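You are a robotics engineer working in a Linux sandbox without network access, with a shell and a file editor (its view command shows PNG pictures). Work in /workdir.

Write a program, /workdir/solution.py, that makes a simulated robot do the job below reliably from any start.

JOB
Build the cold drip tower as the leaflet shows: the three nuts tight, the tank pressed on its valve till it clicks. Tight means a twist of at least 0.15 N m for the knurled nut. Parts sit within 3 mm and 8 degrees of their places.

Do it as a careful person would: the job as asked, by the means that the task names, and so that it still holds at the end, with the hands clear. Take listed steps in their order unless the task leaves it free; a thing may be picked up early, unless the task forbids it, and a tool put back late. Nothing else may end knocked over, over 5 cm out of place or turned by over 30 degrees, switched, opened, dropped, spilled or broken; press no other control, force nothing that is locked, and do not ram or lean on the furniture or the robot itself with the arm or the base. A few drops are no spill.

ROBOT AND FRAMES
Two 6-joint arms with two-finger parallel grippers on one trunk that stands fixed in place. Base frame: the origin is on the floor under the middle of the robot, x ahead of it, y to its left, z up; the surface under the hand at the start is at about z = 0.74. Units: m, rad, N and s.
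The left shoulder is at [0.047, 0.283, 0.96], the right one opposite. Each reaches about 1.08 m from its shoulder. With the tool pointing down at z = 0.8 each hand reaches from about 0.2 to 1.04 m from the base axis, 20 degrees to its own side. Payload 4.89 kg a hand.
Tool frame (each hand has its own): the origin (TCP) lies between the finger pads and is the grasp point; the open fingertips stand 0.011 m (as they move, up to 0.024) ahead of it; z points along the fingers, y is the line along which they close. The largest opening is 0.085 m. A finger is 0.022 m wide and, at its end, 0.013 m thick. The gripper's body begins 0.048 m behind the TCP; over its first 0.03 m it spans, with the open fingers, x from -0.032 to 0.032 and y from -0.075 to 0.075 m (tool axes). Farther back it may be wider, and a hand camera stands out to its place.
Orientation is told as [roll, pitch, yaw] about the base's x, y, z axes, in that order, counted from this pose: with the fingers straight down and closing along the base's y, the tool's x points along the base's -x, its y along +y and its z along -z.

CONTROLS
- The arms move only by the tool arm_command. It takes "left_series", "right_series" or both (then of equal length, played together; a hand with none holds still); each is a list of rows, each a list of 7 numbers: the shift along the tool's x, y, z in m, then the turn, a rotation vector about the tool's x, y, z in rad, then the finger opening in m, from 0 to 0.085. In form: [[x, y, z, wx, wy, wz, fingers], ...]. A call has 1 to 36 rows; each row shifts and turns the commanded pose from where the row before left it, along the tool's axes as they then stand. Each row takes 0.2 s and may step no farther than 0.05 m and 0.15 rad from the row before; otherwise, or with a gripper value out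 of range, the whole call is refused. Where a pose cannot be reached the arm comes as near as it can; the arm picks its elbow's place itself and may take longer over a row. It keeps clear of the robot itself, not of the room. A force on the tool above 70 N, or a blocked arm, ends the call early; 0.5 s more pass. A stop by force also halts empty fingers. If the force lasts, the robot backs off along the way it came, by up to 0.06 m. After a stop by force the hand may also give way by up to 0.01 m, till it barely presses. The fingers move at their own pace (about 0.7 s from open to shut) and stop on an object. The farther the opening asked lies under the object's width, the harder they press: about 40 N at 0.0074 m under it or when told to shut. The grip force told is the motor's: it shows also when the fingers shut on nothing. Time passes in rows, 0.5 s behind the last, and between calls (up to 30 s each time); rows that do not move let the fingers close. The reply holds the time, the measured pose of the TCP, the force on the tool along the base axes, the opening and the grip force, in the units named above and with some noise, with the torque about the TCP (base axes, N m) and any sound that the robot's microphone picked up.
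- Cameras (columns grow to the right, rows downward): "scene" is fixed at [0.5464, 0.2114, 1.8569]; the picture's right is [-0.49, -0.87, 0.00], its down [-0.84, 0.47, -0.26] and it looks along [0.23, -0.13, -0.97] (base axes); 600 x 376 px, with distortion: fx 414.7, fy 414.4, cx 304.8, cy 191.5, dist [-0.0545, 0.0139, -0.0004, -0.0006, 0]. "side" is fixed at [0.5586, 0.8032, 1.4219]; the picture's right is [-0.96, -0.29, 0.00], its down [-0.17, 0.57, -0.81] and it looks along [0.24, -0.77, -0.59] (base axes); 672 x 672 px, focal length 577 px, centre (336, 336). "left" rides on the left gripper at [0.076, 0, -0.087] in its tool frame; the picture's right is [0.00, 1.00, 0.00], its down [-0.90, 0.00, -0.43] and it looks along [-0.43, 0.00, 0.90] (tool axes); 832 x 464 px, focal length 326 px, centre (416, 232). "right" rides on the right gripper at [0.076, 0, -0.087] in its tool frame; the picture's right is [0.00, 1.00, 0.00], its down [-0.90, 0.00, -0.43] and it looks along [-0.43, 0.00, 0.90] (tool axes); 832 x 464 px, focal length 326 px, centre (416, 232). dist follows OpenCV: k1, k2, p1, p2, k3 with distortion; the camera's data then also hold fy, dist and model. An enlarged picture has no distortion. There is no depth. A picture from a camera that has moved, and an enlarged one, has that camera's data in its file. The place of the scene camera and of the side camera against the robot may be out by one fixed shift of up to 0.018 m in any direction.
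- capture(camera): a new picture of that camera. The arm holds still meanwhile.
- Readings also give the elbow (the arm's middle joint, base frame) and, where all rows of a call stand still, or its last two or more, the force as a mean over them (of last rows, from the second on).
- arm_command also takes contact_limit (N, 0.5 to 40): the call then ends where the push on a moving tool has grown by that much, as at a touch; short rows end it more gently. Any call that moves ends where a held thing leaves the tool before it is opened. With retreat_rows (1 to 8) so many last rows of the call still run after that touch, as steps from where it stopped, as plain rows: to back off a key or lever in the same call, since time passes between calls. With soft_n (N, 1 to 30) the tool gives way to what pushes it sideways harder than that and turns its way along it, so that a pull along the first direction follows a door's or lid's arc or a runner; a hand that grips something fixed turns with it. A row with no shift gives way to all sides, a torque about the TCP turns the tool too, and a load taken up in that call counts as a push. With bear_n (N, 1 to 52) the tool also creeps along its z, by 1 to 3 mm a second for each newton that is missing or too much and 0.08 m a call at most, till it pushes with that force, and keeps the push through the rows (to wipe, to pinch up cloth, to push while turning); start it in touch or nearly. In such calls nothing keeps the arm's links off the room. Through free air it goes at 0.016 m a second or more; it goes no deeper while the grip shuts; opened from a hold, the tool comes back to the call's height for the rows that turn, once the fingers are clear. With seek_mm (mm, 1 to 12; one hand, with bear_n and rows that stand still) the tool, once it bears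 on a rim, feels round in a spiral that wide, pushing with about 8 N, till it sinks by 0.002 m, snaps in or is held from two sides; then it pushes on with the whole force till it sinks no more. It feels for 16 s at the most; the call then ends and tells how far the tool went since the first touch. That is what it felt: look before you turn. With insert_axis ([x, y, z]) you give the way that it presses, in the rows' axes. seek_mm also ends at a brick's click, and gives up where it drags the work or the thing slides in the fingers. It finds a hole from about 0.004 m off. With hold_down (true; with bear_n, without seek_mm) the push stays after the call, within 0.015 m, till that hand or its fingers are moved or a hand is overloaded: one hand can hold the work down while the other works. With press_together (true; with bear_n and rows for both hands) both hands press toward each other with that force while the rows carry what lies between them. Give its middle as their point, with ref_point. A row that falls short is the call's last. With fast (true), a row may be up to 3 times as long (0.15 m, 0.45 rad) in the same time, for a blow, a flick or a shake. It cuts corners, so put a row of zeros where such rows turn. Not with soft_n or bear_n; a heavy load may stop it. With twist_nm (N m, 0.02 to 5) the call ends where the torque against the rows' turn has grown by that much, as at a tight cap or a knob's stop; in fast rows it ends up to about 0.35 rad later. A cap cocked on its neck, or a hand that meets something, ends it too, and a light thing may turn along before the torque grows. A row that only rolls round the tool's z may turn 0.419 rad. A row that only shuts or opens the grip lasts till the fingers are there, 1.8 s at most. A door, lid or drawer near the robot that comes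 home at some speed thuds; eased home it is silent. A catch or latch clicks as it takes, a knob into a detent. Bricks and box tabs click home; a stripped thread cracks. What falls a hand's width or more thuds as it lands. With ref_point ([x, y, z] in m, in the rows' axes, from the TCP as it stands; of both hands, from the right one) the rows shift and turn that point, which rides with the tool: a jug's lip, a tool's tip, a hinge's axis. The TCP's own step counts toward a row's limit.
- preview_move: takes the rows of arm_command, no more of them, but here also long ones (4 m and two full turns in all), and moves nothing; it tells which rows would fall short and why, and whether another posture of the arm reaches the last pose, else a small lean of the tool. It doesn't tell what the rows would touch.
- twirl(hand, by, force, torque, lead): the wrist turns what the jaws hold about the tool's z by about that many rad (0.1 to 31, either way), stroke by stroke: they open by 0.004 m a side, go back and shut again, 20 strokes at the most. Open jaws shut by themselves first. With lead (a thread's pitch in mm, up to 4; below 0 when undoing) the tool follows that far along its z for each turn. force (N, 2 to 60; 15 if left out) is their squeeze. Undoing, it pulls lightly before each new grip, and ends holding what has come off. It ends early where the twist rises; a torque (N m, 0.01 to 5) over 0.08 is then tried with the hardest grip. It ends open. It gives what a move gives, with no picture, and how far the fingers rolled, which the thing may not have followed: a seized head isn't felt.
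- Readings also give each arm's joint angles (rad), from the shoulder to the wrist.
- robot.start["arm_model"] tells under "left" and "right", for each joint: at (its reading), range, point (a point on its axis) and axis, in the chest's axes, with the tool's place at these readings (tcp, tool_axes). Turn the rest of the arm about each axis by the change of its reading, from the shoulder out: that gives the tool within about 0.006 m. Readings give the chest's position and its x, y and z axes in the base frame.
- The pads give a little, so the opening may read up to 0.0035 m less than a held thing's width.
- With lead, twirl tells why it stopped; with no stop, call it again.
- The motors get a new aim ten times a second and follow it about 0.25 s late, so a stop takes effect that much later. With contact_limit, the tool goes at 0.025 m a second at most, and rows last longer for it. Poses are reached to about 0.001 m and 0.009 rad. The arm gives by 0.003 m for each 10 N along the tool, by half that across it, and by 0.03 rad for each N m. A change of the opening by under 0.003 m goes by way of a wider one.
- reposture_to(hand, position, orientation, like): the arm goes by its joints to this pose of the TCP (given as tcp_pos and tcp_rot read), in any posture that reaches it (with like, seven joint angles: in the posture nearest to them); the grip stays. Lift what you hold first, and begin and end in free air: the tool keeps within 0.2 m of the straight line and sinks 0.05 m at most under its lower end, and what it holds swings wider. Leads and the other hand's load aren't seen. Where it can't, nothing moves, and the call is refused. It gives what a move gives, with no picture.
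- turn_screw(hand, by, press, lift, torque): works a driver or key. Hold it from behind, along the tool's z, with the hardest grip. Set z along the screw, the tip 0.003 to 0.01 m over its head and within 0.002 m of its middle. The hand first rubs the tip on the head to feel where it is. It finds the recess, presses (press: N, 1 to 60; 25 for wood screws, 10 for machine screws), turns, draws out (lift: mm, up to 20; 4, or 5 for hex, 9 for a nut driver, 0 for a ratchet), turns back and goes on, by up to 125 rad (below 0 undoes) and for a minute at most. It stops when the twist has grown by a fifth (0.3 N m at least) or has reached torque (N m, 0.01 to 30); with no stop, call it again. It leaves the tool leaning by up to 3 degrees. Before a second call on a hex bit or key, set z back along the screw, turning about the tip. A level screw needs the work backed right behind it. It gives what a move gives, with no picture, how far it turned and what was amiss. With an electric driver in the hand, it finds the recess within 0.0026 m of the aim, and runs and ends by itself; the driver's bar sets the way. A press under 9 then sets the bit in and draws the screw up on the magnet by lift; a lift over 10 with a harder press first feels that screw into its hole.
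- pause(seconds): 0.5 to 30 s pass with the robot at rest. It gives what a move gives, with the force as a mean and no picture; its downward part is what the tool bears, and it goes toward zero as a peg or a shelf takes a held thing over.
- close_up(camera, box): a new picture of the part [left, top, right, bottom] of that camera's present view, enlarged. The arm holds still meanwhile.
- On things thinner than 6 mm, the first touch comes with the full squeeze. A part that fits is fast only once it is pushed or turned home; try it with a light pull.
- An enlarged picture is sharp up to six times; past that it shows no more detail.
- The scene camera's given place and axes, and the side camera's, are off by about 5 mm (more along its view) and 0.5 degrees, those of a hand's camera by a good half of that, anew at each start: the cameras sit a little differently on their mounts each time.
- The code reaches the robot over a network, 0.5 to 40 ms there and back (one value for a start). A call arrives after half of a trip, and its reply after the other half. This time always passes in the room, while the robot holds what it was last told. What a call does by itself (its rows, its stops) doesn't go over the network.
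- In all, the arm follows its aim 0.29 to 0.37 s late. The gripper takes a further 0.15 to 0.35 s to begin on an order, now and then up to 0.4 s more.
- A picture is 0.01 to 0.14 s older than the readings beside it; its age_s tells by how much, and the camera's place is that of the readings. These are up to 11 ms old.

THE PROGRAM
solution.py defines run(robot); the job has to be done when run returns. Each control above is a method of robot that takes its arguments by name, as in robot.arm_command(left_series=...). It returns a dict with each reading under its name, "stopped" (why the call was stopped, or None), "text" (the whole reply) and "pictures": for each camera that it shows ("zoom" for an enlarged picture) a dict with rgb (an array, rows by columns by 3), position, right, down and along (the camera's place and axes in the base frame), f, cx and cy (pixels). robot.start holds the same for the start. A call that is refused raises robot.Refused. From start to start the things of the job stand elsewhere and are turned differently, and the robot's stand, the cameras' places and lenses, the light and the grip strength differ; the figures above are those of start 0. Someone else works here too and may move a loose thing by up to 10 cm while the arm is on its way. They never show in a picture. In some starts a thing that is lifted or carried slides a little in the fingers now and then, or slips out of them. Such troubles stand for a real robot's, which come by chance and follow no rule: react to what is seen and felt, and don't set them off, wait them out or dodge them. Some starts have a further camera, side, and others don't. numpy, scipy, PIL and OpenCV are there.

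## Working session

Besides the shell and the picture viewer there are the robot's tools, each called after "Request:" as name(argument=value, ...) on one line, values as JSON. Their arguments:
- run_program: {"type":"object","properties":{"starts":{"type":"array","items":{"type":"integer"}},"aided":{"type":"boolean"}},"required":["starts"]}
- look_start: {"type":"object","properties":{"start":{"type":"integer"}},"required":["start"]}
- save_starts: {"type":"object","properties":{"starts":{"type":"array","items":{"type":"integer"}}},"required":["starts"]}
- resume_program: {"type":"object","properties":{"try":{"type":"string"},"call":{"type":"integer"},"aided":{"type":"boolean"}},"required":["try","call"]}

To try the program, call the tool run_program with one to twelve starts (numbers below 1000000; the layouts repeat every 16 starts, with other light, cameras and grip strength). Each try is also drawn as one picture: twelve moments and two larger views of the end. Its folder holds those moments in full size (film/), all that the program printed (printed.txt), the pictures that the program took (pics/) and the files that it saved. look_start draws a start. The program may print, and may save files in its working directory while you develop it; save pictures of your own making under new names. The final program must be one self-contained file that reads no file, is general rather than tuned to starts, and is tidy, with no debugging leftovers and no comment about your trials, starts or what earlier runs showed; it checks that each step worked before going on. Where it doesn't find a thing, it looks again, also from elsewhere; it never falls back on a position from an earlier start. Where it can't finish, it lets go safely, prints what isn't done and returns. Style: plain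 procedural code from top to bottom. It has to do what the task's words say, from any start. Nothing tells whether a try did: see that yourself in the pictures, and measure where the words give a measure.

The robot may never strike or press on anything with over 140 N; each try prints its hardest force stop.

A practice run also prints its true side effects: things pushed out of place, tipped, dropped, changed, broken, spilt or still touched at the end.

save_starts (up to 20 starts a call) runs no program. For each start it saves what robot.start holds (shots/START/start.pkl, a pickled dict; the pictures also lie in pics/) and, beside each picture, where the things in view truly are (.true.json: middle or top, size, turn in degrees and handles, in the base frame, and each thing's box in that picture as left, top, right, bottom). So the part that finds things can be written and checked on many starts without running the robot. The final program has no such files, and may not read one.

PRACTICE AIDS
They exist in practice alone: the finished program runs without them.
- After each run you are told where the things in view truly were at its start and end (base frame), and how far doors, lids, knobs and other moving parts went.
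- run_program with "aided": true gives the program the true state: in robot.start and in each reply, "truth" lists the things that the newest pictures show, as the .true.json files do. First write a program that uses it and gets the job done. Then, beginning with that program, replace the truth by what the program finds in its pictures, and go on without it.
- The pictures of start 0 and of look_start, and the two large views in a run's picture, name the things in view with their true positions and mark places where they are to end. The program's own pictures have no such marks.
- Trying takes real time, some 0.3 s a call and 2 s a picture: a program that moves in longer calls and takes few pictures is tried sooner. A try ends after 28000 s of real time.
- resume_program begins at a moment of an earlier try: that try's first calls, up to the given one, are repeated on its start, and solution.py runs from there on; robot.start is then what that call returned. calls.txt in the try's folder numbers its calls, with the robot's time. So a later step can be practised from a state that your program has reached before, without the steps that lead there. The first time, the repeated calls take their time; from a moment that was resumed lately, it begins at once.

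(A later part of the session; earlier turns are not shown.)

```bash
cd /workdir/dev; cat p4b_find.py p5_grasp.py
```

```text
# ---------------------------------------------------------------- finding the parts

# the prisms of a part that show its colour, and that colour against the table's: log red/green, log blue/green, log brightness
COLOURS = {
    'base': ([0], (-0.17, -0.11, -0.25)),
    'dark deck': ([0], (0.35, -0.27, -0.7)),
    'pale deck': ([0], (0.22, -0.42, -0.2)),
    'dark leg': ([0], (0.4, -0.35, -1.3)),
    'pale leg': ([0], (0.26, -0.5, -0.55)),
    'cup': ([0], (0.53, -1.1, -1.05)),
    'carafe': ([1], (-0.6, -0.8, -0.7)),
    'tank': ([1], (-0.33, 0.22, -0.75)),
    'lid': ([1], (0.36, -0.29, -0.85)),
    'valve': ([2, 3], (0.23, -0.95, -0.5)),
    'nut': ([1], (0.24, -0.9, -0.45)),
    'plate': ([1], (0, 0, 0.2)),
    'sieve': ([0, 2], (0, 0, -0.1)),
}
# the leans in which a part that has fallen over comes to rest
LYING = {'carafe': (90, 180), 'tank': (90, 180), 'cup': (97, 80, 180), 'sieve': (104,), 'dark leg': (90,), 'pale leg': (90,),
         'nut': (90, 57, 180), 'valve': (90, 64, 133, 180)}
TRAY_COLOUR = (-0.14, 0.17, -0.55)
PLAIN, SURE, SEEN = 0.8, 0.68, 0.55  # the quality that a fit needs: from afar, from close by, and where the part is expected
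CELL = 0.004
GRID = np.stack(np.meshgrid(np.arange(0.604, 1.2, CELL), np.arange(-0.58, 0.58, CELL), TABLE, indexing='ij'), -1)[:, :, 0]


def cells_near(point, radius):
    return np.linalg.norm((GRID - point)[..., :2], axis=2) < radius


def at_cells(values, points):
    """The values of a map over the grid under these points."""
    cells = np.clip(np.round((points[..., :2] - GRID[0, 0, :2]) / CELL).astype(int), 0, np.array(values.shape) - 1)
    return values[cells[..., 0], cells[..., 1]]


def log_colours(rgb):
    red, green, blue = np.moveaxis(np.log(rgb + 6), -1, 0)
    return np.stack([red - green, blue - green, green], -1)


def table_colour(pictures):
    """The colour that a camera gives the table, which is the brightest large thing in its wide pictures."""
    points = GRID[:100:4, ::4].reshape(-1, 3)
    colours = np.vstack([log_colours(sample(p['image'], project(p, points[in_view(p, points, [])])[None])[0]) for p in pictures])
    return np.median(colours[colours[:, 2] > np.percentile(colours[:, 2], 60)], 0)


def likeness(job, picture, colour):
    """How well each pixel matches a colour, from 0 to 1."""
    if 'colours' not in picture:
        picture['colours'] = log_colours(picture['image']) - job.white[picture['hand']]
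    spread = 0.045 + 0.16 * np.hypot(colour[0], colour[1])
    off = (picture['colours'] - np.float32(colour)) / np.float32([spread, spread, 0.8])
    return np.exp(-0.5 * (off ** 2).sum(2))


def roughness(picture):
    light = np.log(picture['image'][..., 1] + 10)
    return np.clip(cv2.GaussianBlur(np.abs(light - cv2.GaussianBlur(light, (0, 0), 2)), (0, 0), 1.5) / 0.03, 0, 1)


def masked(picture, values, blockers):
    """Two layers: the values of a picture's pixels where none of the blockers shows, and 1 there; elsewhere both are 0."""
    mask = np.ones(picture['image'].shape[:2], np.uint8)
    for shape, pose in blockers + picture['hands']:
        for prism in shape:
            rim = perimeter(prism)[::4]
            points = placed(pose, np.column_stack([np.tile(rim, (2, 1)), np.repeat(prism[6:], len(rim))]))
            points = points[placed(inverse(picture['camera']), points)[:, 2] > 0.02]
            if prism[0] != HOLE and len(points) > 2:
                cv2.fillConvexPoly(mask, cv2.convexHull(project(picture, points).astype(np.int32)), 0)
    mask = cv2.erode(mask, np.ones((5, 5), np.uint8))
    return np.dstack([values * mask, mask]).astype(np.float32)


def mean_over_views(pictures, maps, points):
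    """For each group of points: the mean of the masked maps at their pixels. It counts less where little is seen."""
    total = 0
    for picture, layers in zip(pictures, maps):
        pixels = project(picture, points.reshape(-1, *points.shape[-2:]))
        total = total + np.vstack([cv2.remap(layers, part[..., 0], part[..., 1], cv2.INTER_LINEAR).mean(1)
                                   for part in np.array_split(pixels, 1 + len(pixels) // 30000)])
    return (total[:, 0] / (total[:, 1] + 0.25)).reshape(points.shape[:-2])


def blockers_of(job, but=()):
    return [(thing.shape, thing.pose) for thing in job.things if thing.pose is not None and all(thing is not other for other in but)]


def resting_poses(thing, lean, height):
    """The poses in which a part can rest with this lean on a floor at about this height, relative to its spot on the table."""
    yaws = np.radians(np.arange(0, 360, 12)) if thing.name in FLOORS or 0 < lean < 180 else [0]
    heights = (0.003, 0.021) if 'deck' in thing.name else (0.002,)
    return [shifted(resting(thing, np.radians(lean), yaw), (height + z) * UP) for z in heights for yaw in yaws]


def colour_points(thing):
    """Points of a part that show its colour."""
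    prisms, points = COLOURS[thing.name][0], []
    for prism in (thing.shape[k] for k in prisms):
        rim = outline(prism)[0]
        rim = rim[np.linspace(0, len(rim), 24 // len(prisms), endpoint=False).astype(int)] - prism[1:3]
        inset = 1 if thing.name in ('carafe', 'plate') else max(0.7, 1 - 0.006 / prism[3])
        points.append(np.column_stack([rim * inset + prism[1:3], np.resize(np.linspace(*prism[6:], 11)[1::2], len(rim))]))
    return np.vstack(points)


def candidates(job, pictures, thing, rests, allowed, room, blockers):
    """The poses in which the part's colour points fall best on its colour, with their scores, the best first.

    room tells for each cell of the grid how far off the other parts are.
    """
    points = colour_points(thing)
    maps = [likeness(job, picture, COLOURS[thing.name][1]) for picture in pictures]
    if thing.name in ('plate', 'sieve'):
        maps = [values ** 0.125 * roughness(picture) for values, picture in zip(maps, pictures)]
    maps = [masked(picture, values * picture.get('news', 1), blockers) for picture, values in zip(pictures, maps)]
    middle, reach = points.mean(0), np.ptp(points[:, :2], axis=0).max() / 2
    rough = mean_over_views(pictures, maps, GRID[:, :, None] + placed(rests[0], middle)[2] * UP)
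    rough = ndimage.uniform_filter(rough, 1 + 2 * int(reach / CELL + 0.5)) * allowed * (room > max(0.004, 0.5 * min(reach, 0.02)))
    spots = GRID.reshape(-1, 3)[np.argsort(-rough, axis=None)[:300 if len(rests) > 1 else 2000]]
    rests = [shifted(rest, -(rest[1] @ middle) * [1, 1, 0]) for rest in rests]
    points = spots[:, None] + np.array([placed(rest, points) for rest in rests])[:, None]
    scores = mean_over_views(pictures, maps, points) * (at_cells(room, points).min(-1) > -0.004)
    found = []
    for k, spot in zip(*np.unravel_index(np.argsort(-scores, axis=None)[:3000], scores.shape)):
        if len(found) < 8 and scores[k, spot] > 0.05 and all(
                np.linalg.norm(spots[spot] - spots[other]) > max(reach, 0.015) or np.trace(rests[k][1].T @ rests[j][1]) < 2.4
                for j, other in found):
            found.append((k, spot))
    return [(scores[k, spot], shifted(rests[k], spots[spot])) for k, spot in found]


def refit(job, pictures, thing, pose, shift, lean, spin):
    """Fits a part that is about at this pose. A round part keeps its turn."""
    spread = [shift, shift, shift, lean, lean, spin * (thing.name in ANGULAR)]
    return fit(pictures, thing.shape, pose, spread, blockers_of(job, [thing]), pose[1], pose[0] + pose[1] @ middle_of(thing))


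def find(job, pictures, thing, allowed, leans=(0,), floor=None, close=()):
    """The best fit of a part that rests with one of these leans in the allowed cells, on the table or on a floor of the tower.

    It is fitted in the close pictures, if any.
    """
    height, below = 0, [thing]
    if floor:
        height = floor.pose[0][2] + floor.shape[0][7] - TABLE
        below += [floor] + [other for other in job.things if other.pose and other.pose[0][2] < TABLE + height - 0.03]
        allowed = allowed & (prism_distance(floor.shape[0][:6] + (-1, 1), placed(inverse(floor.pose), GRID)) < 0)
    room = parts_distance(job, GRID + (height + 0.011) * UP, below)
    best, worth = SimpleNamespace(quality=0), 0
    for lean in leans:
        for score, pose in candidates(job, pictures, thing, resting_poses(thing, lean, height), allowed, room, blockers_of(job, below)):
            if score > worth:
                found = refit(job, close or pictures, thing, pose, *((4 * MM, 0.15, 0.07) if 0 < lean < 180 else (3 * MM, 0.02, 0.07)))
                if found.quality ** 2 * score > worth:
                    best, worth = found, found.quality ** 2 * score
    if worth:
        spins = (0, -0.52, 0.52) if thing.name == 'dark leg' else (0,)
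        again = max((refit(job, close or pictures, thing, chain(best.pose, upright(0, 0, 0, spin)), 2 * MM, 0.03, 0.02 + 0.3 * max(spins))
                     for spin in spins), key=lambda one: one.quality)
        best = again if again.quality > best.quality - 0.02 else best
    return best


# ---------------------------------------------------------------- choosing how to hold a part

# the width between the fingers (for a deck: where the inner finger bears), the height of the pads' lowest corner,
# and the tilts of the tool that suit the part
TILTS = (0, 15, 30, 38, 42, 46, 50, 57)
GRIPS = {
    'base': (70.5, 20, (0, 12, 25, 40)),
    'carafe': (57.5, 48, TILTS),
    'dark leg': (10, 101, TILTS),
    'dark deck': (20.9, -5, TILTS),
    'cup': (46, 46, TILTS),
    'sieve': (12, 41, TILTS),
    'plate': (14, 10, TILTS),
    'pale leg': (20, 58, TILTS),
    'pale deck': (6.8, 5.5, (45,)),
    'nut': (24, 2.5, TILTS),
    'valve': (32, 17, TILTS),
    'tank': (58, 48, TILTS),
    'lid': (14, 10.5, TILTS),
}
# for a part that has fallen over: the width between the fingers, where on its axis they close, and the hand's heading against that axis
FALLEN_GRIPS = {
    'carafe': [(57.5, 62, 0)],
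    'tank': [(58, 62, 0)],
    'cup': [(46, 58, 0)],
    'sieve': [(12, 48, 0)],
    'dark leg': [(20, 82, 0), (20, 50, 0), (20, 20, 0)],
    'pale leg': [(20, 70, 0), (20, 45, 0), (20, 20, 0)],
    'nut': [(24, 18, 0), (16, 8, 90), (21, 8, 75), (24, 8, 60), (26, 12, 15), (26, 10, 30), (26, 9, 45)],
    'valve': [(32, 37, 0), (32, 26, 0)],
}
DECK_EDGES = (73.1, 69, 38.9, 69)


def tool_frame(heading, tilt):
    return turn(UP * heading) @ turn([0, -tilt, 0]) @ FINGERS_DOWN


def grasp_option(at, heading, tilt, low, width, slack, shift):
    """A way to hold a part: the tool's pose in the part's frame, the width held, and the opening to come down with."""
    frame = tool_frame(heading, tilt)
    middle = np.array([at[0], at[1], low + 0.011 * (np.cos(tilt) + abs(np.sin(tilt)))])
    return SimpleNamespace(pose=(middle - (fingertip(width) - 0.011) * frame[:, 2] + shift, frame),
                           cost=abs(tilt) + 0.1 * (tilt < 0) + 100 * np.linalg.norm(shift), width=width, opening=min(width + 2 * slack, OPEN))


def rolled_options(thing, option, floor):
    """The same grasp of a lying part with the hand rolled round the part to either side, as far as the floor allows."""
    balls, options = hand_balls(option.opening), []
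    for roll in (-0.5, -0.25, 0.25, 0.5):
        pose = chain(upright(0, 0, 0, roll), option.pose)
        if (placed(chain(thing.pose, pose), balls[:, :3])[:, 2] - balls[:, 3]).min() > floor + MM:
            options.append(SimpleNamespace(pose=pose, cost=option.cost + 4 * abs(roll), width=option.width, opening=option.opening))
    return options


def fallen_options(thing):
    """The ways to hold a part that lies on its side or stands on its head: with the pads just off the floor, or else with their ends."""
    axis, floor, options = thing.pose[1][:, 2], max(points_of(thing)[:, 2].min(), TABLE), []
    on_head = axis[2] < -0.9
    grips = [grip for grip in FALLEN_GRIPS[thing.name] if abs(axis[2]) < 0.3 or not grip[2]]
    for rank, (width, along, skew) in enumerate(grips):
        middle = placed(thing.pose, UP * along * MM)
        headings = np.arange(0, 360, 15) if on_head else np.unique(np.array([skew, -skew, 180 + skew, 180 - skew]) % 360)
        for tilt in np.radians(TILTS + tuple(-tilt for tilt in TILTS[1:])):
            deep = max(middle[2] - 0.011 * (np.cos(tilt) + abs(np.sin(tilt))), floor + 0.003)
            for low, cost in [(deep, rank)] + [(middle[2] - 0.0045, rank + 3)] * int(abs(tilt) < 0.3):
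                for heading in np.arctan2(axis[1], axis[0]) + np.radians(headings):
                    option = grasp_option(middle, heading, tilt, low, width * MM, 6 * MM, 0)
                    option.pose, option.cost = chain(inverse(thing.pose), option.pose), option.cost + cost
                    options += [option] + ([] if on_head or skew else rolled_options(thing, option, floor))
    return options


def grasp_options(thing, headings):
    """Round parts are held across their middle, from so many headings; a deck is held between its middle hole and an edge."""
    if lean_of(thing.pose) > 0.8:
        return fallen_options(thing)
    width, low, tilts = GRIPS[thing.name]
    low = max(low, 1.5) if thing.pose[0][2] < TABLE + 0.015 else low
    tilts, options = np.radians(sorted(set(tilts) | {-tilt for tilt in tilts})), []
    for tilt in tilts:
        if 'deck' in thing.name:
            slack, shift = (2, 0.5) if thing.name == 'pale deck' else (5, 0)
            for quarter, edge in enumerate(DECK_EDGES):
                way = turn(UP * quarter * np.pi / 2)[:, 1] * MM
                options += [grasp_option(way * (edge + width) / 2, quarter * np.pi / 2 + flip, tilt, low * MM,
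                                         (edge - width) * MM, slack * MM, way * shift) for flip in (0, np.pi)]
        else:
            count = 4 if thing.name == 'dark leg' else headings
            shifts = (0, min(0.3 * width, 8) * MM) if tilt > 0.9 else (0,)
            slack = 5 if thing.name in ('base', 'nut') else 9
            options += [grasp_option((0, 0), heading, tilt, low * MM, width * MM, slack * MM, -shift * turn(UP * heading)[:, 0])
                        for heading in np.arange(count) * 2 * np.pi / count for shift in shifts]
    if thing.name == 'base':  # it is heavy, and hangs steadiest when the fingers close across it at a slant
        for option in options:
            option.cost += 4 * abs(1 - 2 * option.pose[1][0, 1] ** 2)
    return options


def hover_height(thing):
    """How far over its grasp the open hand is well clear of the part."""
    return max(bounds(thing.shape)[7] - GRIPS[thing.name][1] * MM + 0.02, 0.045)


def pose_costs(job, hand, poses, opening, rise, skip):
    """How awkward each tool pose is, together with the way straight up from it; infinite where it can't be done."""
    postures = postures_of(hand, [shifted(pose, UP * rise * k) for pose in poses for k in (0, 0.5, 1)])
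    centres, radii, spare = body_balls(hand, postures, hand_balls(opening))
    spare = spare.reshape(-1, 3).min(1)
    costs, good = np.full(len(poses), np.inf), spare > 0.002
    if good.any():
        room = (room_distance(job, centres[np.repeat(good, 3)], skip) - radii).reshape(good.sum(), 3, -1)
        crowding = (np.clip(1 - room / 0.025, 0, 1) ** 2).max(1) @ np.where(radii > 0.008, 1.0, 0.03)
        lowest = centres[::3][good]
        on_rim = at_cells(job.rims, lowest) & (lowest[..., 2] - radii < TABLE + 0.011)
        cost = crowding + 0.6 * on_rim.sum(1) + np.clip(1 - spare[good] / 0.035, 0, 1) + 0.1 * np.abs(postures[::3, 6][good])
        costs[good] = np.where((room - np.where(radii > 0.008, 4 * MM, 0)).min((1, 2)) > -0.5 * MM, cost, np.inf)
    return costs


def best_placing(job, hand, thing, grasp, width, place):
    """The cost and the pose of the best of a part's turns at its place, when held with this tool pose."""
    poses = [chain(place.pose, upright(0, 0, 0, 2 * np.pi * k / place.turns)) for k in range(place.turns)]
    tools = [shifted(chain(pose, grasp), UP * place.fall) for pose in poses]
    costs = pose_costs(job, hand, tools, min(width + 0.008, OPEN), max(place.depth + 0.012 - place.fall, 0.03), [thing])
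    costs[[lean_of((None, -frame)) > place.tilt + 0.1 for _, frame in tools]] = np.inf
    return costs.min(), poses[costs.argmin()]


def best_grasp(job, thing, place, options):
    best = np.inf, None
    skip = [] if thing.name == 'base' else [thing]
    for hand in SIDE:
        costs = np.full(len(options), np.inf)
        for opening in {option.opening for option in options}:
            same = [k for k, option in enumerate(options) if option.opening == opening]
            poses = [chain(thing.pose, options[k].pose) for k in same]
            costs[same] = pose_costs(job, hand, poses, opening, hover_height(thing), skip)
        costs += [option.cost for option in options]
        for at, frame in thing.barred:
            if np.linalg.norm(at - thing.pose[0]) < 0.15:
                costs += [2 * (frame[:, 1] @ thing.pose[1] @ option.pose[1][:, 1]) ** 4 for option in options]
        tried = set()
        for k in np.argsort(costs):
            kind = tuple(np.round([options[k].width, options[k].pose[0][2], *options[k].pose[1][2]], 3))
            if costs[k] >= best[0] or (place and place.turns == 24 and kind in tried):
                continue
            tried.add(kind)
            total = costs[k] + (best_placing(job, hand, thing, options[k].pose, options[k].width, place)[0] if place else 0)
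            if total < best[0]:
                best = total, (hand, options[k])
    return best[1]


def choose_grasp(job, thing, place=None):
    """The hand and the grasp that suit both the part where it is and its place, or None."""
    return best_grasp(job, thing, place, grasp_options(thing, 24)) or best_grasp(job, thing, place, grasp_options(thing, 72))
```

```bash
cd /workdir/dev; cat p6_survey.py p8_steps.py
```

```text
# ---------------------------------------------------------------- surveying the table

# where each hand takes its wide pictures: x, y, heading, tilt
STATIONS = {'left': [(0.68, 0.36, 0, 0), (0.74, 0.36, -1.2, 0), (0.74, 0.16, 0, 0), (0.86, 0.12, 0, 0.3)],
            'right': [(0.74, -0.16, 0, 0), (0.92, -0.32, 0, 0.3), (0.74, -0.36, 1.2, 0), (0.68, -0.36, 0, 0)]}
PADS = [slab(0.01, 2.68, 0.005, -26.2, 8.2, (10.8, 47.53 * side)) for side in (1, -1)]
MOUNT_SPREAD = np.array([3, 3, 4, 5, 5, 5]) * MM


def stand_back(job, hand):
    """Takes an empty hand out of the way."""
    goal = np.array([0.52, 0.36 * SIDE[hand], 1.05]), FINGERS_DOWN
    if np.linalg.norm(job.aim[hand][0] - goal[0]) > 0.01:
        travel(job, hand, goal, rest=0)


def take_round(job, ahead=0.0):
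    """Wide pictures of the whole table, from both hands."""
    pictures = []
    for hand in SIDE:
        stand_back(job, OTHER[hand])
        job.gap[hand] = OPEN
        for x, y, heading, tilt in STATIONS[hand]:
            if travel(job, hand, (np.array([x + ahead, y, 1.08 - abs(ahead)]), tool_frame(heading, tilt))):
                pictures.append(capture(job, hand))
    return pictures


def fit_pads(picture):
    """The edges of the open finger pads in a picture, held against where the pads truly are."""
    eye, axes = picture['camera']
    found = max((fit([dict(picture, hands=[])], PADS, shifted(picture['tool'], axes[:, 2] * depth), MOUNT_SPREAD, axes=axes, pivot=eye)
                 for depth in (0, -0.008, 0.008)), key=lambda one: one.quality)
    found.pose = picture['tool']
    return found


def calibrate(job, pictures, fits=()):
    """Finds how the cameras sit on their mounts, from the open finger pads in the pictures and from the fits of parts."""
    pads = []
    for hand in SIDE:
        found = [fit_pads(picture) for picture in pictures if picture['hand'] == hand]
        pads += [one for one in found if one.quality > max(other.quality for other in found) - 0.07]
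    errors = adjust(pads + list(fits), [np.zeros(6)] * len(pads) + [[0.01, 0.01, 0.01, 0.03, 0.03, 0.03]] * len(fits), MOUNT_SPREAD)
    for hand in SIDE:
        job.mount[hand] = job.mount[hand] + errors[hand]
    for picture in pictures:
        picture['camera'] = on_mount(picture['camera'], errors[picture['hand']])


def named(job, name):
    return [thing for thing in job.things if thing.name == name]


def on_ground(job, pictures, maps):
    """For each cell of the grid: the mean of the pictures' maps there."""
    maps = [masked(picture, values, blockers_of(job)) for picture, values in zip(pictures, maps)]
    return mean_over_views(pictures, maps, GRID[:, :, None] + 0.003 * UP)


def bare_table(job, pictures):
    return on_ground(job, pictures, [likeness(job, picture, (0, 0, -0.2)) ** 0.3 for picture in pictures]) > 0.45


def rectangle(border):
    return cv2.boxPoints(cv2.minAreaRect(border)).round().astype(np.int32)


def filled_out(cells, least, hull):
    """The hulls of those patches of cells that have at least this area."""
    hulls = np.zeros(cells.shape, np.uint8)
    for border in cv2.findContours(ndimage.binary_opening(cells, iterations=2).astype(np.uint8), cv2.RETR_EXTERNAL, cv2.CHAIN_APPROX_NONE)[0]:
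        if cv2.contourArea(border) * CELL ** 2 > least:
            cv2.fillConvexPoly(hulls, hull(border), 1)
    return hulls > 0


def table_top(job, leaflet):
    """The cells of the table, without those behind this x on the leaflet's side."""
    return job.on_table & ((GRID[..., 0] < leaflet) | (GRID[..., 1] < 0.04))


def map_ground(job, pictures):
    """For each cell of the grid: how far the bare table reaches round it, how far the flat floor of a tray, and whether it is a rim."""
    table = bare_table(job, pictures)
    tray = on_ground(job, pictures, [likeness(job, picture, TRAY_COLOUR) ** 0.5 * (1 - roughness(picture)) for picture in pictures]) > 0.3
    tray &= ~table
    floors = tray.copy()
    for thing in job.things:
        local, ground = placed(inverse(thing.pose), GRID), table if thing.pose[0][2] < TABLE + 0.012 else floors
        ground |= np.min([prism_distance(prism[:6] + (-1, 1), local) for prism in thing.shape], 0) < 0.012
    floors = filled_out(floors, 0.003, rectangle)
    table &= (GRID[..., 0] < 1.0) & ~ndimage.binary_dilation(floors, iterations=2)
    job.rims = ndimage.binary_dilation(floors, iterations=4) & ~floors
    job.table_room, job.tray_room = (CELL * ndimage.distance_transform_edt(np.pad(ndimage.median_filter(bare, 3), 1))[1:-1, 1:-1]
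                                     for bare in (table, tray))


def survey(job):
    """Finds all parts, and where the table and the trays are bare."""
    pictures = take_round(job)
    calibrate(job, pictures)
    job.white = {hand: table_colour([picture for picture in pictures if picture['hand'] == hand]) for hand in SIDE}
    job.on_table = filled_out(bare_table(job, pictures), 0.05, cv2.convexHull)
    job.right_edge = GRID[job.on_table][:, 1].min()
    for _ in range(2):
        fits = []
        for thing in job.things:
            fits.append(find(job, pictures, thing, table_top(job, 1.015)))
            thing.pose = fits[-1].pose if fits[-1].quality > SURE else None
        calibrate(job, pictures, [found for found in fits if found.quality > SURE])
    for thing, found in zip(job.things, fits):
        thing.pose = thing.pose and found.pose
    for thing, found in zip(job.things, fits):
        if found.quality < PLAIN:
            look_again(job, thing)
    for legs in named(job, 'dark leg'), named(job, 'pale leg'):
        legs.sort(key=lambda leg: leg.pose[0][1])
        row = legs[-1].pose[0] - legs[0].pose[0]
        for leg in legs:
            leg.pose = upright(*leg.pose[0], np.arctan2(row[1], row[0]))
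    map_ground(job, pictures)
    job.first_round = pictures


def look_closely(job, thing):
    """Enlarged pictures of a part from two sides."""
    middle, pictures = placed(thing.pose, middle_of(thing)), []
    hand = 'left' if middle[1] > 0 else 'right'
    stand_back(job, OTHER[hand])
    for side in (1, -1):
        if watch(job, hand, middle, (35, 50, 65), (0.22, 0.28, 0.34), lambda way: side * way[:, 1], [thing]):
            pictures.append(look(job, hand, points_of(thing), 0.02))
    return pictures


def with_news(job, picture):
    """A wide picture with a map, from 0 to 1, of how much it differs from the one that the survey took from the same spot."""
    for first in job.first_round:
        if first['hand'] == picture['hand'] and np.linalg.norm(first['camera'][0] - picture['camera'][0]) < 0.012:
            corners = placed(picture['camera'], 0.2 * np.array([[-2, -1, 2], [2, -1, 2], [2, 1, 2], [-2, 1, 2]]))
            warp = cv2.getPerspectiveTransform(project(first, corners), project(picture, corners))
            before = cv2.warpPerspective(first['image'], warp, (WIDTH, HEIGHT), borderMode=cv2.BORDER_REPLICATE)
            change = cv2.GaussianBlur(np.log((picture['image'] + 10) / (before + 10)), (0, 0), 1.5)
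            return dict(picture, news=np.clip(np.abs(change - np.median(change, (0, 1))).max(2) / 0.2, 0, 1) ** 2)
    return picture


def look_again(job, thing):
    """Searches for a part that isn't where it was: standing near by, or else resting in any way on the table, the base or a deck,
    wherever the pictures show something new.
    """
    job.searches += 1
    pictures, allowed, leans = [], table_top(job, 1.11), (0,) + LYING.get(thing.name, ())
    searches = [(cells_near(thing.pose[0], 0.13), (0,), None)] if thing.pose else []
    floors = [other for other in job.things if other.name in FLOORS and thing.name not in FLOORS and other.pose and thing.pose]
    searches += [(True, leans, floor) for floor in [None] + floors + [None]]
    for ahead in (0, -0.05, 0.05) * (job.searches < 12):
        pictures += take_round(job, ahead)
        compared = [with_news(job, picture) for picture in pictures]
        for cells, guesses, floor in searches:
            thing.pose, views = None, compared if cells is True else pictures
            guess = find(job, views, thing, allowed & cells, guesses, floor)
            if guess.quality > 0.4:
                thing.pose, near = guess.pose, cells_near(placed(guess.pose, colour_points(thing).mean(0)), 0.025)
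                close = look_closely(job, thing)
                found = find(job, views, thing, near, leans, floor, close)
                if found.quality and close:
                    found.quality = np.mean([refit(job, [picture], thing, found.pose, 0.7 * MM, 0.015, 0.01).quality for picture in close])
                if found.quality > (SEEN if guess.quality > PLAIN else SURE):
                    thing.pose, points = found.pose, points_of(thing, found.pose)
                    job.leaflet = max(job.leaflet, points[points[:, 1] > 0.05, 0].max(initial=0) + 0.01)
                    return
                allowed &= ~near
    raise RuntimeError(f'the {thing.name} is nowhere to be seen')


# ---------------------------------------------------------------- making room

def spots_for(thing, rest, floors):
    """The poses in which a part would rest wholly on one of these floors, each a map of room and a height."""
    outside = np.unique(np.round(points_of(thing, rest)[:, :2] / CELL).astype(int), axis=0)
    cells = np.argwhere((np.abs(GRID[::3, ::3, 1]) < 0.5) & (GRID[::3, ::3, 0] < 0.9)) * 3
    poses = []
    for room, height in floors:
        under = np.clip(cells[:, None] + outside, 0, np.array(room.shape) - 1)
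        poses += [shifted(rest, GRID[i, j] + UP * (height - TABLE)) for i, j in cells[room[under[..., 0], under[..., 1]].min(1) > 0.007]]
    return poses


def gap_between(thing, pose, other):
    """About how far a part in this pose would be from another, seen from above."""
    points = placed(inverse(pose), points_of(other))
    return prism_distance(max(thing.shape, key=lambda prism: prism[3])[:6] + (-1, 1), points).min()


def put_down(job, thing, rest):
    """Brings a part to rest like this on a free spot that is easy to reach. Tells whether it did."""
    poses = spots_for(thing, rest, [(job.table_room, TABLE), (job.tray_room, TABLE + 0.005)])
    spots = np.array([placed(pose, middle_of(thing)) for pose in poses]).reshape(-1, 3) * [1, 1, 0] + UP * (TABLE + 0.021)
    size = max(prism[3] for prism in thing.shape) if lean_of(rest) < 1 else middle_of(thing)[2] + 0.02
    room = parts_distance(job, spots, [thing]) - size
    from_site = np.linalg.norm(spots - placed(job.site, [0, 0.015, 0.021]), axis=1) - size
    costs = 2 * np.clip(1 - room / 0.06, 0, 1) + 3 * np.clip(1 - from_site / 0.2, 0, 1) + 5 * np.abs(spots[:, 0] - 0.72)
    costs += np.linalg.norm(spots - thing.pose[0], axis=1)
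    tried = []
    for k in np.argsort(costs):
        if room[k] > 0.012 and from_site[k] > 0.1 and len(tried) < 8 and all(np.linalg.norm(spots[k] - spot) > 0.06 for spot in tried):
            tried.append(spots[k])
            there = SimpleNamespace(**dict(vars(thing), pose=poses[k]))
            if lean_of(rest) < 1 or choose_grasp(job, there, place_at(upright(*spots[k, :2], TABLE + 0.005), 24)):
                if move(job, thing, place_at(poses[k], 1 if 'deck' in thing.name else 24)):
                    return True
    return False


def set_aside(job, thing):
    """Stands a part on a free spot; one that has fallen and can't be stood up as it lies is laid there. Tells whether it was."""
    if not holds(job, thing) and choose_grasp(job, thing) is None:
        return False
    rests = [upright(0, 0, 0, yaw_of(thing.pose))]
    if thing.name in LYING:
        rests += [shifted(resting(thing, np.radians(LYING[thing.name][0]), yaw), 0.005 * UP) for yaw in (np.pi, np.pi / 2, -np.pi / 2)]
    return any(put_down(job, thing, rest) for rest in rests)


def make_way(job, thing):
    """Sets aside a loose neighbour that keeps the hands from a part. Tells whether it did."""
    others = [other for other in job.things if other is not thing]
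    loose = sorted((other for other in others if not other.built), key=lambda other: cdist(points_of(other), points_of(thing)).min())
    for neighbour in [] if holds(job, thing) else loose[:5]:
        others = [other for other in others if other is not neighbour]
        if choose_grasp(SimpleNamespace(**dict(vars(job), things=others)), thing):
            return set_aside(job, neighbour)
    return False


def awkward_parts(job, steps, site):
    """The parts that would be under the base or out of the hands' reach, if the tower were built on this site."""
    base, poses = job.things[0], [thing.pose for thing in job.things]
    awkward = [thing for thing, _ in steps if gap_between(base, site, thing) < 0.012]
    base.pose = site
    for thing in awkward:
        thing.pose = None
    for thing, place in steps:
        if thing.pose is not None and choose_grasp(job, thing) is None:
            awkward.append(thing)
        thing.pose = seat_of(place)
    for thing, pose in zip(job.things, poses):
        thing.pose = pose
    return awkward


def nut_reach(site):
    """The reach to spare for a hand that comes straight down on the farthest nut of a tower on this site."""
    over = [(placed(site, np.array([*POSTS[0], 290]) * MM), FINGERS_DOWN)]
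    return max(body_balls(hand, postures_of(hand, over), np.zeros((1, 4)))[2][0] for hand in SIDE)


def trouble_of(thing):
    """How much trouble it is to set a part aside."""
    return 3 if thing.name == 'valve' or 'deck' in thing.name else 1


def choose_site(job, steps):
    """A pose for the base where both hands can work on the tower, and the parts that must make way for it."""
    base, options = job.things[0], []
    sites = [pose for pose in spots_for(base, upright(0, 0, 0, -np.pi / 2), [(job.table_room, TABLE)])
             if pose[0][0] > 0.675 and abs(pose[0][1]) < 0.25 and nut_reach(pose) > 0.012]
    costs = np.zeros(len(sites))
    for k, site in enumerate(sites):
        costs[k] = 8 * drop_risk(job, site[0] + 0.23 * UP) + 4 * abs(site[0][0] - 0.735) + 3 * abs(site[0][1] - 0.04)
        for thing, _ in steps:
            away = thing.pose[0] - site[0]
            if abs(away[1]) < 0.2:
                gap = gap_between(base, site, thing)
                crowding = 1 if gap < 0.012 else 0.6 * max(1 - gap / 0.08, away[0] > 0 and abs(away[1]) < 0.09)
                costs[k] += crowding * trouble_of(thing)
    for k in np.argsort(costs):
        if len(options) < 3 and all(np.linalg.norm(sites[k][0] - site[0]) > 0.03 for _, site, _ in options):
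            awkward = awkward_parts(job, steps, sites[k])
            options.append((costs[k] / 2 + sum(trouble_of(thing) for thing in awkward), sites[k], awkward))
            if not awkward:
                break
    if not options:
        raise RuntimeError('there is no room for the tower')
    return min(options, key=lambda option: option[0])[1:]


# ---------------------------------------------------------------- the steps of the leaflet

def leaflet_steps(job):
    """Each part with its place, in the order of the leaflet."""
    base, carafe, dark_deck, cup, sieve, plate, pale_deck, valve, tank, lid = (named(job, name)[0] for name in (
        'base', 'carafe', 'dark deck', 'cup', 'sieve', 'plate', 'pale deck', 'valve', 'tank', 'lid'))
    dark_legs, pale_legs = (sorted(named(job, name), key=lambda leg: -leg.pose[0][1]) for name in ('dark leg', 'pale leg'))
    steps = [(carafe, place_on([base], 20, 6.2, 6))]
    steps += [(leg, place_on([base], 20, 14, 12, 4, post)) for leg, post in zip(dark_legs, POSTS)]
    steps += [(dark_deck, place_on(dark_legs, 100, 24, 4, 1)), (cup, place_on([dark_deck], -14.3, 24.3, 5)),
              (sieve, place_on([cup], 4.3, 61.7, 3, fall=22)), (plate, place_on([cup], 60, 6, 4))]
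    steps += [(leg, place_on([under], 110, 14, 12, 4, tilt=0.3)) for leg, under in zip(pale_legs, dark_legs)]
    steps += [(pale_deck, place_on(pale_legs, 85, 22, 4, 1))]
    steps += [(nut, place_on([leg], 102, 5, 3, short=3.7)) for nut, leg in zip(named(job, 'nut'), pale_legs)]
    return steps + [(valve, place_on([pale_deck], -10.4, 20.4, 5, fall=5)), (tank, place_on([valve], 32, 9.6, 8, short=4)),
                    (lid, place_on([tank], 72.8, 5.8, 4))]


def build(job):
    survey(job)
    base, steps = job.things[0], leaflet_steps(job)
    job.site, awkward = choose_site(job, steps)
    for thing, place in [(base, place_at(job.site, 1))] + steps:
        awkward = [other for other in awkward if other is not thing and not set_aside(job, other)]
        for attempt in range(6):
            if move(job, thing, place):
                break
            if attempt == 5 or not (set_aside(job, thing) or make_way(job, thing)):
                raise RuntimeError(f'the {thing.name} does not go into its place')
        if thing.name == 'nut':
            tighten(job, thing, named(job, 'pale deck')[0])
        if thing.name == 'tank':
            press_home(job, thing, place)
        thing.built = True
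        print(f'The {thing.name} is in place.')


def clear_hands(job):
    """Sets down what is still held and takes both hands away."""
    for thing in job.things:
        if holds(job, thing):
            straight(job, thing.hand, shifted(job.aim[thing.hand], UP * (TABLE - 0.01 - thing.pose[0][2])), 0.004, contact_limit=3)
            let_go(job, thing, thing.hand)
    for hand in SIDE:
        stand_back(job, hand)


def run(robot):
    names = [name for name in COLOURS for _ in range(3 if name in ('dark leg', 'pale leg', 'nut') else 1)]
    job = SimpleNamespace(robot=robot, reply=robot.start, searches=0, bumps=0, leaflet=1.03, right_edge=-0.48, clicked=set(), first_round=[],
                          gap={hand: OPEN for hand in SIDE}, mount={hand: np.zeros(6) for hand in SIDE},
                          things=[SimpleNamespace(name=name, shape=SHAPES[name], pose=None, hand=None, built=False, barred=[]) for name in names])
    job.aim = {hand: tool_pose(job, hand) for hand in SIDE}
    for work in build, clear_hands:
        try:
            work(job)
        except (RuntimeError, robot.Refused) as trouble:
            print(f'Stopped: {trouble}. Not in place:', ', '.join(thing.name for thing in job.things if not thing.built))
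```

```bash
cd /workdir/dev; cat p7_handle.py
```

```text
# ---------------------------------------------------------------- places, and measuring a part against its place

def place_on(supports, height, depth, force, turns=24, at=(0, 0), tilt=1.0, short=3, fall=0):
    """A place on one part or on three legs.

    In mm: its height over them, the length of the joint, how far short the part may stop, and how far it must be
    left to slide by itself. force is the push allowed, turns the number of turns in which the part fits.
    """
    return SimpleNamespace(supports=supports, seat=np.array([*at, height]) * MM, depth=depth * MM, short=(short + fall) * MM,
                           fall=fall * MM, force=force, turns=turns, tilt=tilt)


def place_at(pose, turns, tilt=1.0):
    """A place on the table or on a tray."""
    return SimpleNamespace(supports=[], pose=pose, depth=0.0, short=0.015, fall=0.0, force=6, turns=turns, tilt=tilt)


def seat_of(place):
    """The pose that a part has in its place, as the supports now stand."""
    points = np.array([placed(support.pose, place.seat) for support in place.supports])
    if len(points) == 3:
        posts = np.column_stack([POSTS, np.zeros(3)]) * MM
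        own, seen = posts - posts.mean(0), points - points.mean(0)
        yaw = np.arctan2(np.cross(own, seen)[:, 2].sum(), (own * seen).sum())
        return upright(*(points.mean(0) - turn(UP * yaw) @ posts.mean(0)), yaw)
    return upright(*points[0], yaw_of(place.supports[0].pose)) if len(points) else place.pose


def off_seat(thing, place):
    return chain(inverse(seat_of(place)), thing.pose)


def target_for(thing, place):
    """The part's pose in its place, in the fitting turn that is nearest to its present one."""
    spin = yaw_of(off_seat(thing, place))
    return chain(seat_of(place), upright(0, 0, 0, spin - wrap(spin, 2 * np.pi / place.turns) * (place.turns < 24)))


def sits(thing, place):
    off = off_seat(thing, place)
    return (np.abs(off[0]) < ([0.005, 0.005, 0.0035] if place.supports else 0.008)).all() and lean_of(off) < 0.08


def fit_held(job, pictures, thing):
    """Fits a part in the fingers, where it may have slid or swung round the line of the grip."""
    centre, axes = tool_pose(job, thing.hand)
    spread = [2.5 * MM, 0.7 * MM, 3 * MM, 0.02, 0.08, 0.03]
    found = fit(pictures, thing.shape, thing.pose, spread, blockers_of(job, [thing]), axes, centre)
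    for slide in (0.008, 0.016, 0.024):
        if found.quality < 0.93:
            other = fit(pictures, thing.shape, shifted(thing.pose, -UP * slide), spread, blockers_of(job, [thing]), axes, centre)
            found = other if other.quality > found.quality + 0.025 and other.pose[0][2] < found.pose[0][2] - 0.003 else found
    for swing in (-0.25, 0.25, -0.5, 0.5, 0):
        if found.quality < SEEN:
            pose = chain((centre, axes @ turn([0, swing, 0])), thing.grasp)
            other = fit(pictures, thing.shape, pose, np.array(spread) * 1.5, blockers_of(job, [thing]), axes, centre)
            found = other if other.quality > found.quality else found
    return found


def mark_apart(job, pictures, thing, found, shift):
    """Lets each picture find the edges of a fitted part for itself, as two views never quite agree."""
    if len(pictures) > 1:
        fits = [fit([picture], thing.shape, found.pose, [shift] * 3 + [0] * 3, blockers_of(job, [thing])) for picture in pictures]
        found.marks = [mark for one in fits for mark in one.marks]


def correct(job, thing, pose, with_tower):
    """Gives a part a new pose; the poses of the whole tower may go along with it."""
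    spin = turn(turn_of(pose[1] @ thing.pose[1].T))
    change = pose[0] - spin @ thing.pose[0], spin
    for other in job.things:
        if other is thing or with_tower and other.built:
            other.pose = chain(change, other.pose)


def measure(job, thing, place, hands):
    """Looks at a part, its supports and the tower's top floor from these hands, and corrects their poses.

    Tells whether the part was seen.
    """
    floor = ([None] + [other for other in job.things if other.built and other.name in FLOORS])[-1]
    parts = [floor] + [support for support in place.supports if support is not floor] if place.supports else []
    points = np.vstack([points_of(other) for other in [thing] + parts])
    pictures = [look(job, hand, points[points[:, 2] > thing.pose[0][2] - 0.06]) for hand in hands]
    own = fit_held(job, pictures, thing) if thing.hand else refit(job, pictures, thing, thing.pose, 1.5 * MM, 0.03, 0.02)
    if own.quality < SEEN:
        return False
    thing.pose, pairs = own.pose, [(thing, own)]
    mark_apart(job, pictures, thing, own, 1.2 * MM)
    for other in parts:
        found = refit(job, pictures, other, other.pose, (1.5 if other is floor else 0.7) * MM, 0.003, 0.02)
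        if found.quality < PLAIN:
            wider = refit(job, pictures, other, other.pose, 2 * MM, 0.003, 0.02)
            found = wider if wider.quality > found.quality + 0.1 else found
        if found.quality > SEEN:
            correct(job, other, found.pose, other is floor)
            if other is not floor:
                mark_apart(job, pictures, other, found, 0.7 * MM)
            pairs.append((other, found))
    spreads = [[MM, MM, MM, 0.02, 0.02, 0.02]] + [[MM, MM, MM, 0.003, 0.003, 0.02]] * (len(pairs) - 1)
    adjust([found for _, found in pairs], spreads, MOUNT_SPREAD / 8)
    for other, found in pairs:
        correct(job, other, found.pose, other is floor)
    if thing.hand:
        thing.grasp = chain(inverse(tool_pose(job, thing.hand)), thing.pose)
    return True


# ---------------------------------------------------------------- picking up and putting in

def holds(job, thing):
    """Tells whether the part is still between the fingers; if it isn't, it counts as loose again."""
    if thing.hand and job.reply[thing.hand + '_finger_gap'] < thing.width - 0.007:
        thing.hand = None
    return thing.hand is not None


def hover_over(job, thing, hand, option):
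    """Brings the open hand over a part and looks at it from there. Tells whether it is where it was thought to be."""
    stand_back(job, OTHER[hand])
    job.gap[hand] = option.opening
    if not travel(job, hand, shifted(chain(thing.pose, option.pose), UP * hover_height(thing))):
        stand_back(job, hand)
        thing.barred.append(chain(thing.pose, option.pose))
        return False
    pictures = [look(job, hand, points_of(thing), 0.012)]
    level = upright(*thing.pose[0], yaw_of(thing.pose)) if lean_of(thing.pose) < 0.15 else thing.pose
    near = refit(job, pictures, thing, level, 1.8 * MM, 0.005, 0.03)
    far = refit(job, pictures, thing, thing.pose, 4 * MM, 0.12, 0.1)
    found = far if far.quality > near.quality + 0.05 else near
    if found.quality < SEEN:
        look_again(job, thing)
        return False
    ray, sunk = placed(found.pose, middle_of(thing)) - pictures[0]['camera'][0], thing.pose[0][2] - found.pose[0][2]
    thing.pose = shifted(found.pose, ray * sunk / ray[2] * (abs(sunk) < 3.5 * MM))  # one view says little about depth
    return True


def near_edge(thing):
    return thing.pose[0][0] < TABLE_FRONT + 0.085 and thing.pose[0][2] < TABLE + 0.06


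def pick_up(job, thing, hand, option):
    """Takes the part that the hand hovers over. Tells whether it has it."""
    rest, goal, rise = thing.pose, chain(thing.pose, option.pose), UP * hover_height(thing)
    straight(job, hand, shifted(goal, rise), rest=1)
    if not straight(job, hand, shifted(goal, 0.007 * UP), 0.005, rest=1, contact_limit=4):
        settle(job, hand, shifted(goal, 0.007 * UP))
        straight(job, hand, shifted(job.aim[hand], -0.007 * UP), 0.002, contact_limit=3)
    if tool_pose(job, hand)[0][2] > goal[0][2] + 0.003:
        thing.barred.append(goal)
    elif abs(grip(job, hand, option.width - 0.011) + 0.002 - option.width) < 0.0045:
        thing.hand, thing.width, thing.grasp = hand, option.width, chain(inverse(tool_pose(job, hand)), rest)
        thing.grasp[0][1] = inverse(option.pose)[0][1]
        straight(job, hand, shifted(job.aim[hand], UP * (0.015 if near_edge(thing) else 0.035)), 0.005, rest=2)
        if holds(job, thing):
            return True
        thing.pose = rest
    grip(job, hand, option.opening)
    straight(job, hand, shifted(goal, rise), 0.008)
    return False


def let_go(job, thing, hand):
    """Opens the fingers and lifts them clear."""
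    thing.hand = None
    grip(job, hand, thing.width + (0.005 if thing.name == 'pale deck' else 0.009))
    straight(job, hand, shifted(job.aim[hand], UP * hover_height(thing)), 0.008, rest=1)


def second_view(job, hand, goal, rise, joint):
    """Brings the other hand's camera to look at a joint from the side, clear of the hand's way down to its goal.

    Returns the hands whose cameras see the joint.
    """
    own = unit((chain(goal, CAMERA)[0] - joint) * [1, 1, 0])
    lifts = postures_of(hand, [shifted(goal, UP * rise * k) for k in (0, 0.5, 1)])
    centres, radii, _ = body_balls(hand, lifts, hand_balls(job.gap[hand] + 0.02))
    there = watch(job, OTHER[hand], joint, (12, 22), (0.28, 0.34), lambda way: np.linalg.norm(np.cross(way, own), axis=1),
                  other=(centres.reshape(-1, 3), np.tile(radii, 3)))
    return [hand, OTHER[hand]] if there else [hand]


def draw_inward(job, thing):
    """Takes a part that was picked up near the table's edge well over the table, before it is lifted any higher."""
    hand, (x, y, _) = thing.hand, thing.pose[0]
    steps = [np.array([to - x, aside, 0.03]) for to in (0.73, 0.76, 0.79) for aside in np.linspace(-0.18, 0.18, 13) if abs(y + aside) < 0.48]
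    poses = [shifted(job.aim[hand], step) for step in sorted(steps, key=np.linalg.norm)]
    room, spare = clearance(job, hand, postures_of(hand, poses), loaded_balls(job, hand))
    for k in np.flatnonzero((room > 0.025) & (spare > 0.01))[:1]:
        travel(job, hand, poses[k], rest=0)


def bring_over(job, thing, place):
    """Carries a part to just over its place and measures it there. Returns the hands whose cameras see it, or None."""
    hand = thing.hand
    stand_back(job, OTHER[hand])
    if near_edge(thing) and place.supports:
        draw_inward(job, thing)
    for attempt in range(3 * holds(job, thing)):
        place.pose = seat_of(place)
        cost, pose = best_placing(job, hand, thing, inverse(thing.grasp), thing.width, place)
        goal, hands = chain(pose, inverse(thing.grasp)), [hand]
        stand_back(job, OTHER[hand])
        if cost == np.inf or not travel(job, hand, shifted(goal, UP * (place.depth + 0.014))) or not holds(job, thing):
            return None
        if place.supports:
            hands = second_view(job, hand, goal, max(place.depth + 0.03, hover_height(thing)), pose[0] + UP * (place.depth + 0.005))
        if measure(job, thing, place, hands) and lean_of(off_seat(thing, place)) < 0.09 or attempt == 2 and not place.supports:
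            return hands
    return None


def line_up(job, thing, place, aside):
    """Holds a part straight over its place, close above the first touch."""
    goal = chain(shifted(target_for(thing, place), UP * (place.depth + 0.0025) + aside), inverse(thing.grasp))
    over = shifted(goal, UP * max(job.aim[thing.hand][0][2] - goal[0][2], 0))
    if not (straight(job, thing.hand, over, 0.005, contact_limit=15) or straight(job, thing.hand, goal, 0.004, rest=1, contact_limit=15)):
        settle(job, thing.hand, goal, thing.grasp[0])


def lower(job, thing, place):
    """Lowers a part till it bears. Returns how far over its place it stopped."""
    way = thing.pose[0][2] - seat_of(place)[0][2] - (place.fall or -0.006)
    straight(job, thing.hand, shifted(job.aim[thing.hand], -UP * way), 0.0012, rest=1, contact_limit=place.force)
    return thing.pose[0][2] - seat_of(place)[0][2]


def put_in(job, thing, place, hands):
    """Sets a held part into its place. Where it catches, it is lifted, measured anew and tried a little to one side;
    a pale leg, whose square socket can't be seen, is turned a little instead.
    """
    unwind = upright(0, 0, 0, -np.copysign(0.26, postures_of(thing.hand, [job.aim[thing.hand]])[0, 6]))
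    for attempt in range(8):
        aside = np.zeros(3)
        if attempt > 1 and thing.name == 'pale leg':
            thing.grasp, thing.pose = chain(thing.grasp, unwind), chain(thing.pose, unwind)
        elif attempt > 1:
            aside = turn(UP * 2.4 * attempt)[0] * (0.6 + 0.15 * attempt) * MM
        line_up(job, thing, place, aside)
        if not holds(job, thing):
            return False
        if place.supports and measure(job, thing, place, hands):
            line_up(job, thing, place, aside)
        if lower(job, thing, place) < place.short:
            return True
        straight(job, thing.hand, shifted(job.aim[thing.hand], UP * (place.depth + 0.006 - off_seat(thing, place)[0][2])), 0.003)
        if not holds(job, thing):
            return False
        measure(job, thing, place, hands)
    return False


def move(job, thing, place):
    """Takes a part to a place and checks that it sits there. Tells whether it does."""
    for _ in range(8):
        if not holds(job, thing):
            place.pose = seat_of(place)
            choice = choose_grasp(job, thing, place)
            if choice is None:
                return False
            if not hover_over(job, thing, *choice):
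                continue
            if place.supports and sits(thing, place):
                return True
            if not pick_up(job, thing, *choice):
                continue
        hands = bring_over(job, thing, place)
        if hands and (put_in(job, thing, place, hands) or not holds(job, thing)):
            let_go(job, thing, hands[0])
            thing.pose = target_for(thing, place)
            if lean_of(thing.pose) > 1 or (measure(job, thing, place, hands) and sits(thing, place)):
                return True
        elif holds(job, thing):
            return False
        else:
            look_again(job, thing)
    return False


# ---------------------------------------------------------------- making fast

def close_in(job, thing, tilt, higher=0.0):
    """Brings an open hand, tilted this far at most, down round a part in the tower. Returns the hand."""
    thing.pose = upright(*thing.pose[0])
    for _ in range(3):
        choice = choose_grasp(job, thing, place_at(thing.pose, 24, tilt))
        if choice:
            hand, option = choice
            goal, job.gap[hand] = shifted(chain(thing.pose, option.pose), UP * higher), option.opening
            stand_back(job, OTHER[hand])
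            if travel(job, hand, shifted(goal, UP * hover_height(thing))):
                straight(job, hand, goal, 0.005, rest=1, contact_limit=4)
                settle(job, hand, goal)
                thing.width = option.width
                return hand
            thing.barred.append(goal)
    raise RuntimeError(f'the {thing.name} is out of reach')


def sits_after(job, thing, place, hand):
    """Lifts the hand off a part in the tower, and tells whether both cameras then see the part in its place."""
    let_go(job, thing, hand)
    return measure(job, thing, place, second_view(job, hand, job.aim[hand], 0, thing.pose[0] + 0.008 * UP)) and sits(thing, place)


def twirl(job, hand):
    """Spins a nut down its thread. Returns after how many rad it came tight, or 0 if it did not."""
    rolled = 0
    for _ in range(4):
        take_reply(job, hand, job.robot.twirl(hand=hand, by=26, force=20, torque=0.24, lead=1.0), resync=True)
        rolled += sum(float(number) for number in re.findall(r'fingers rolled: (\d+\.?\d*)', job.reply['text']))
        if 'twist' in job.reply['text']:
            return max(rolled, 0.1)
    return 0


def tighten(job, nut, deck):
    """Screws a nut that sits on a leg's stud down till it is tight, and is seen on the deck or has run its five turns."""
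    post = min(POSTS, key=lambda at: np.linalg.norm(placed(deck.pose, np.array([*at, 0]) * MM) - nut.pose[0]))
    place = place_on([deck], 10.3, 0, 0, at=post)
    for _ in range(3):
        hand = close_in(job, nut, 0, 3.5 * MM)
        rolled = twirl(job, hand)
        if rolled:
            nut.pose = shifted(nut.pose, -UP * off_seat(nut, place)[0][2])
        if sits_after(job, nut, place, hand) and rolled or rolled > 10 * np.pi:
            return
    raise RuntimeError('a nut does not come tight')


def press_home(job, tank, place):
    """Presses the tank on the valve, harder each time, unless it has already clicked."""
    for force in (12, 20, 30):
        if 'tank' not in job.clicked:
            hand = close_in(job, tank, 1.0)
            grip(job, hand, tank.width - 0.011)
            tank.hand, tank.grasp = hand, chain(inverse(tool_pose(job, hand)), tank.pose)
            straight(job, hand, shifted(job.aim[hand], -0.014 * UP), 0.001, rest=1, contact_limit=force)
            if not sits_after(job, tank, place, hand):
                job.clicked.discard('tank')
    if 'tank' not in job.clicked:
        print('The tank was pressed down, but no click was heard.')
```

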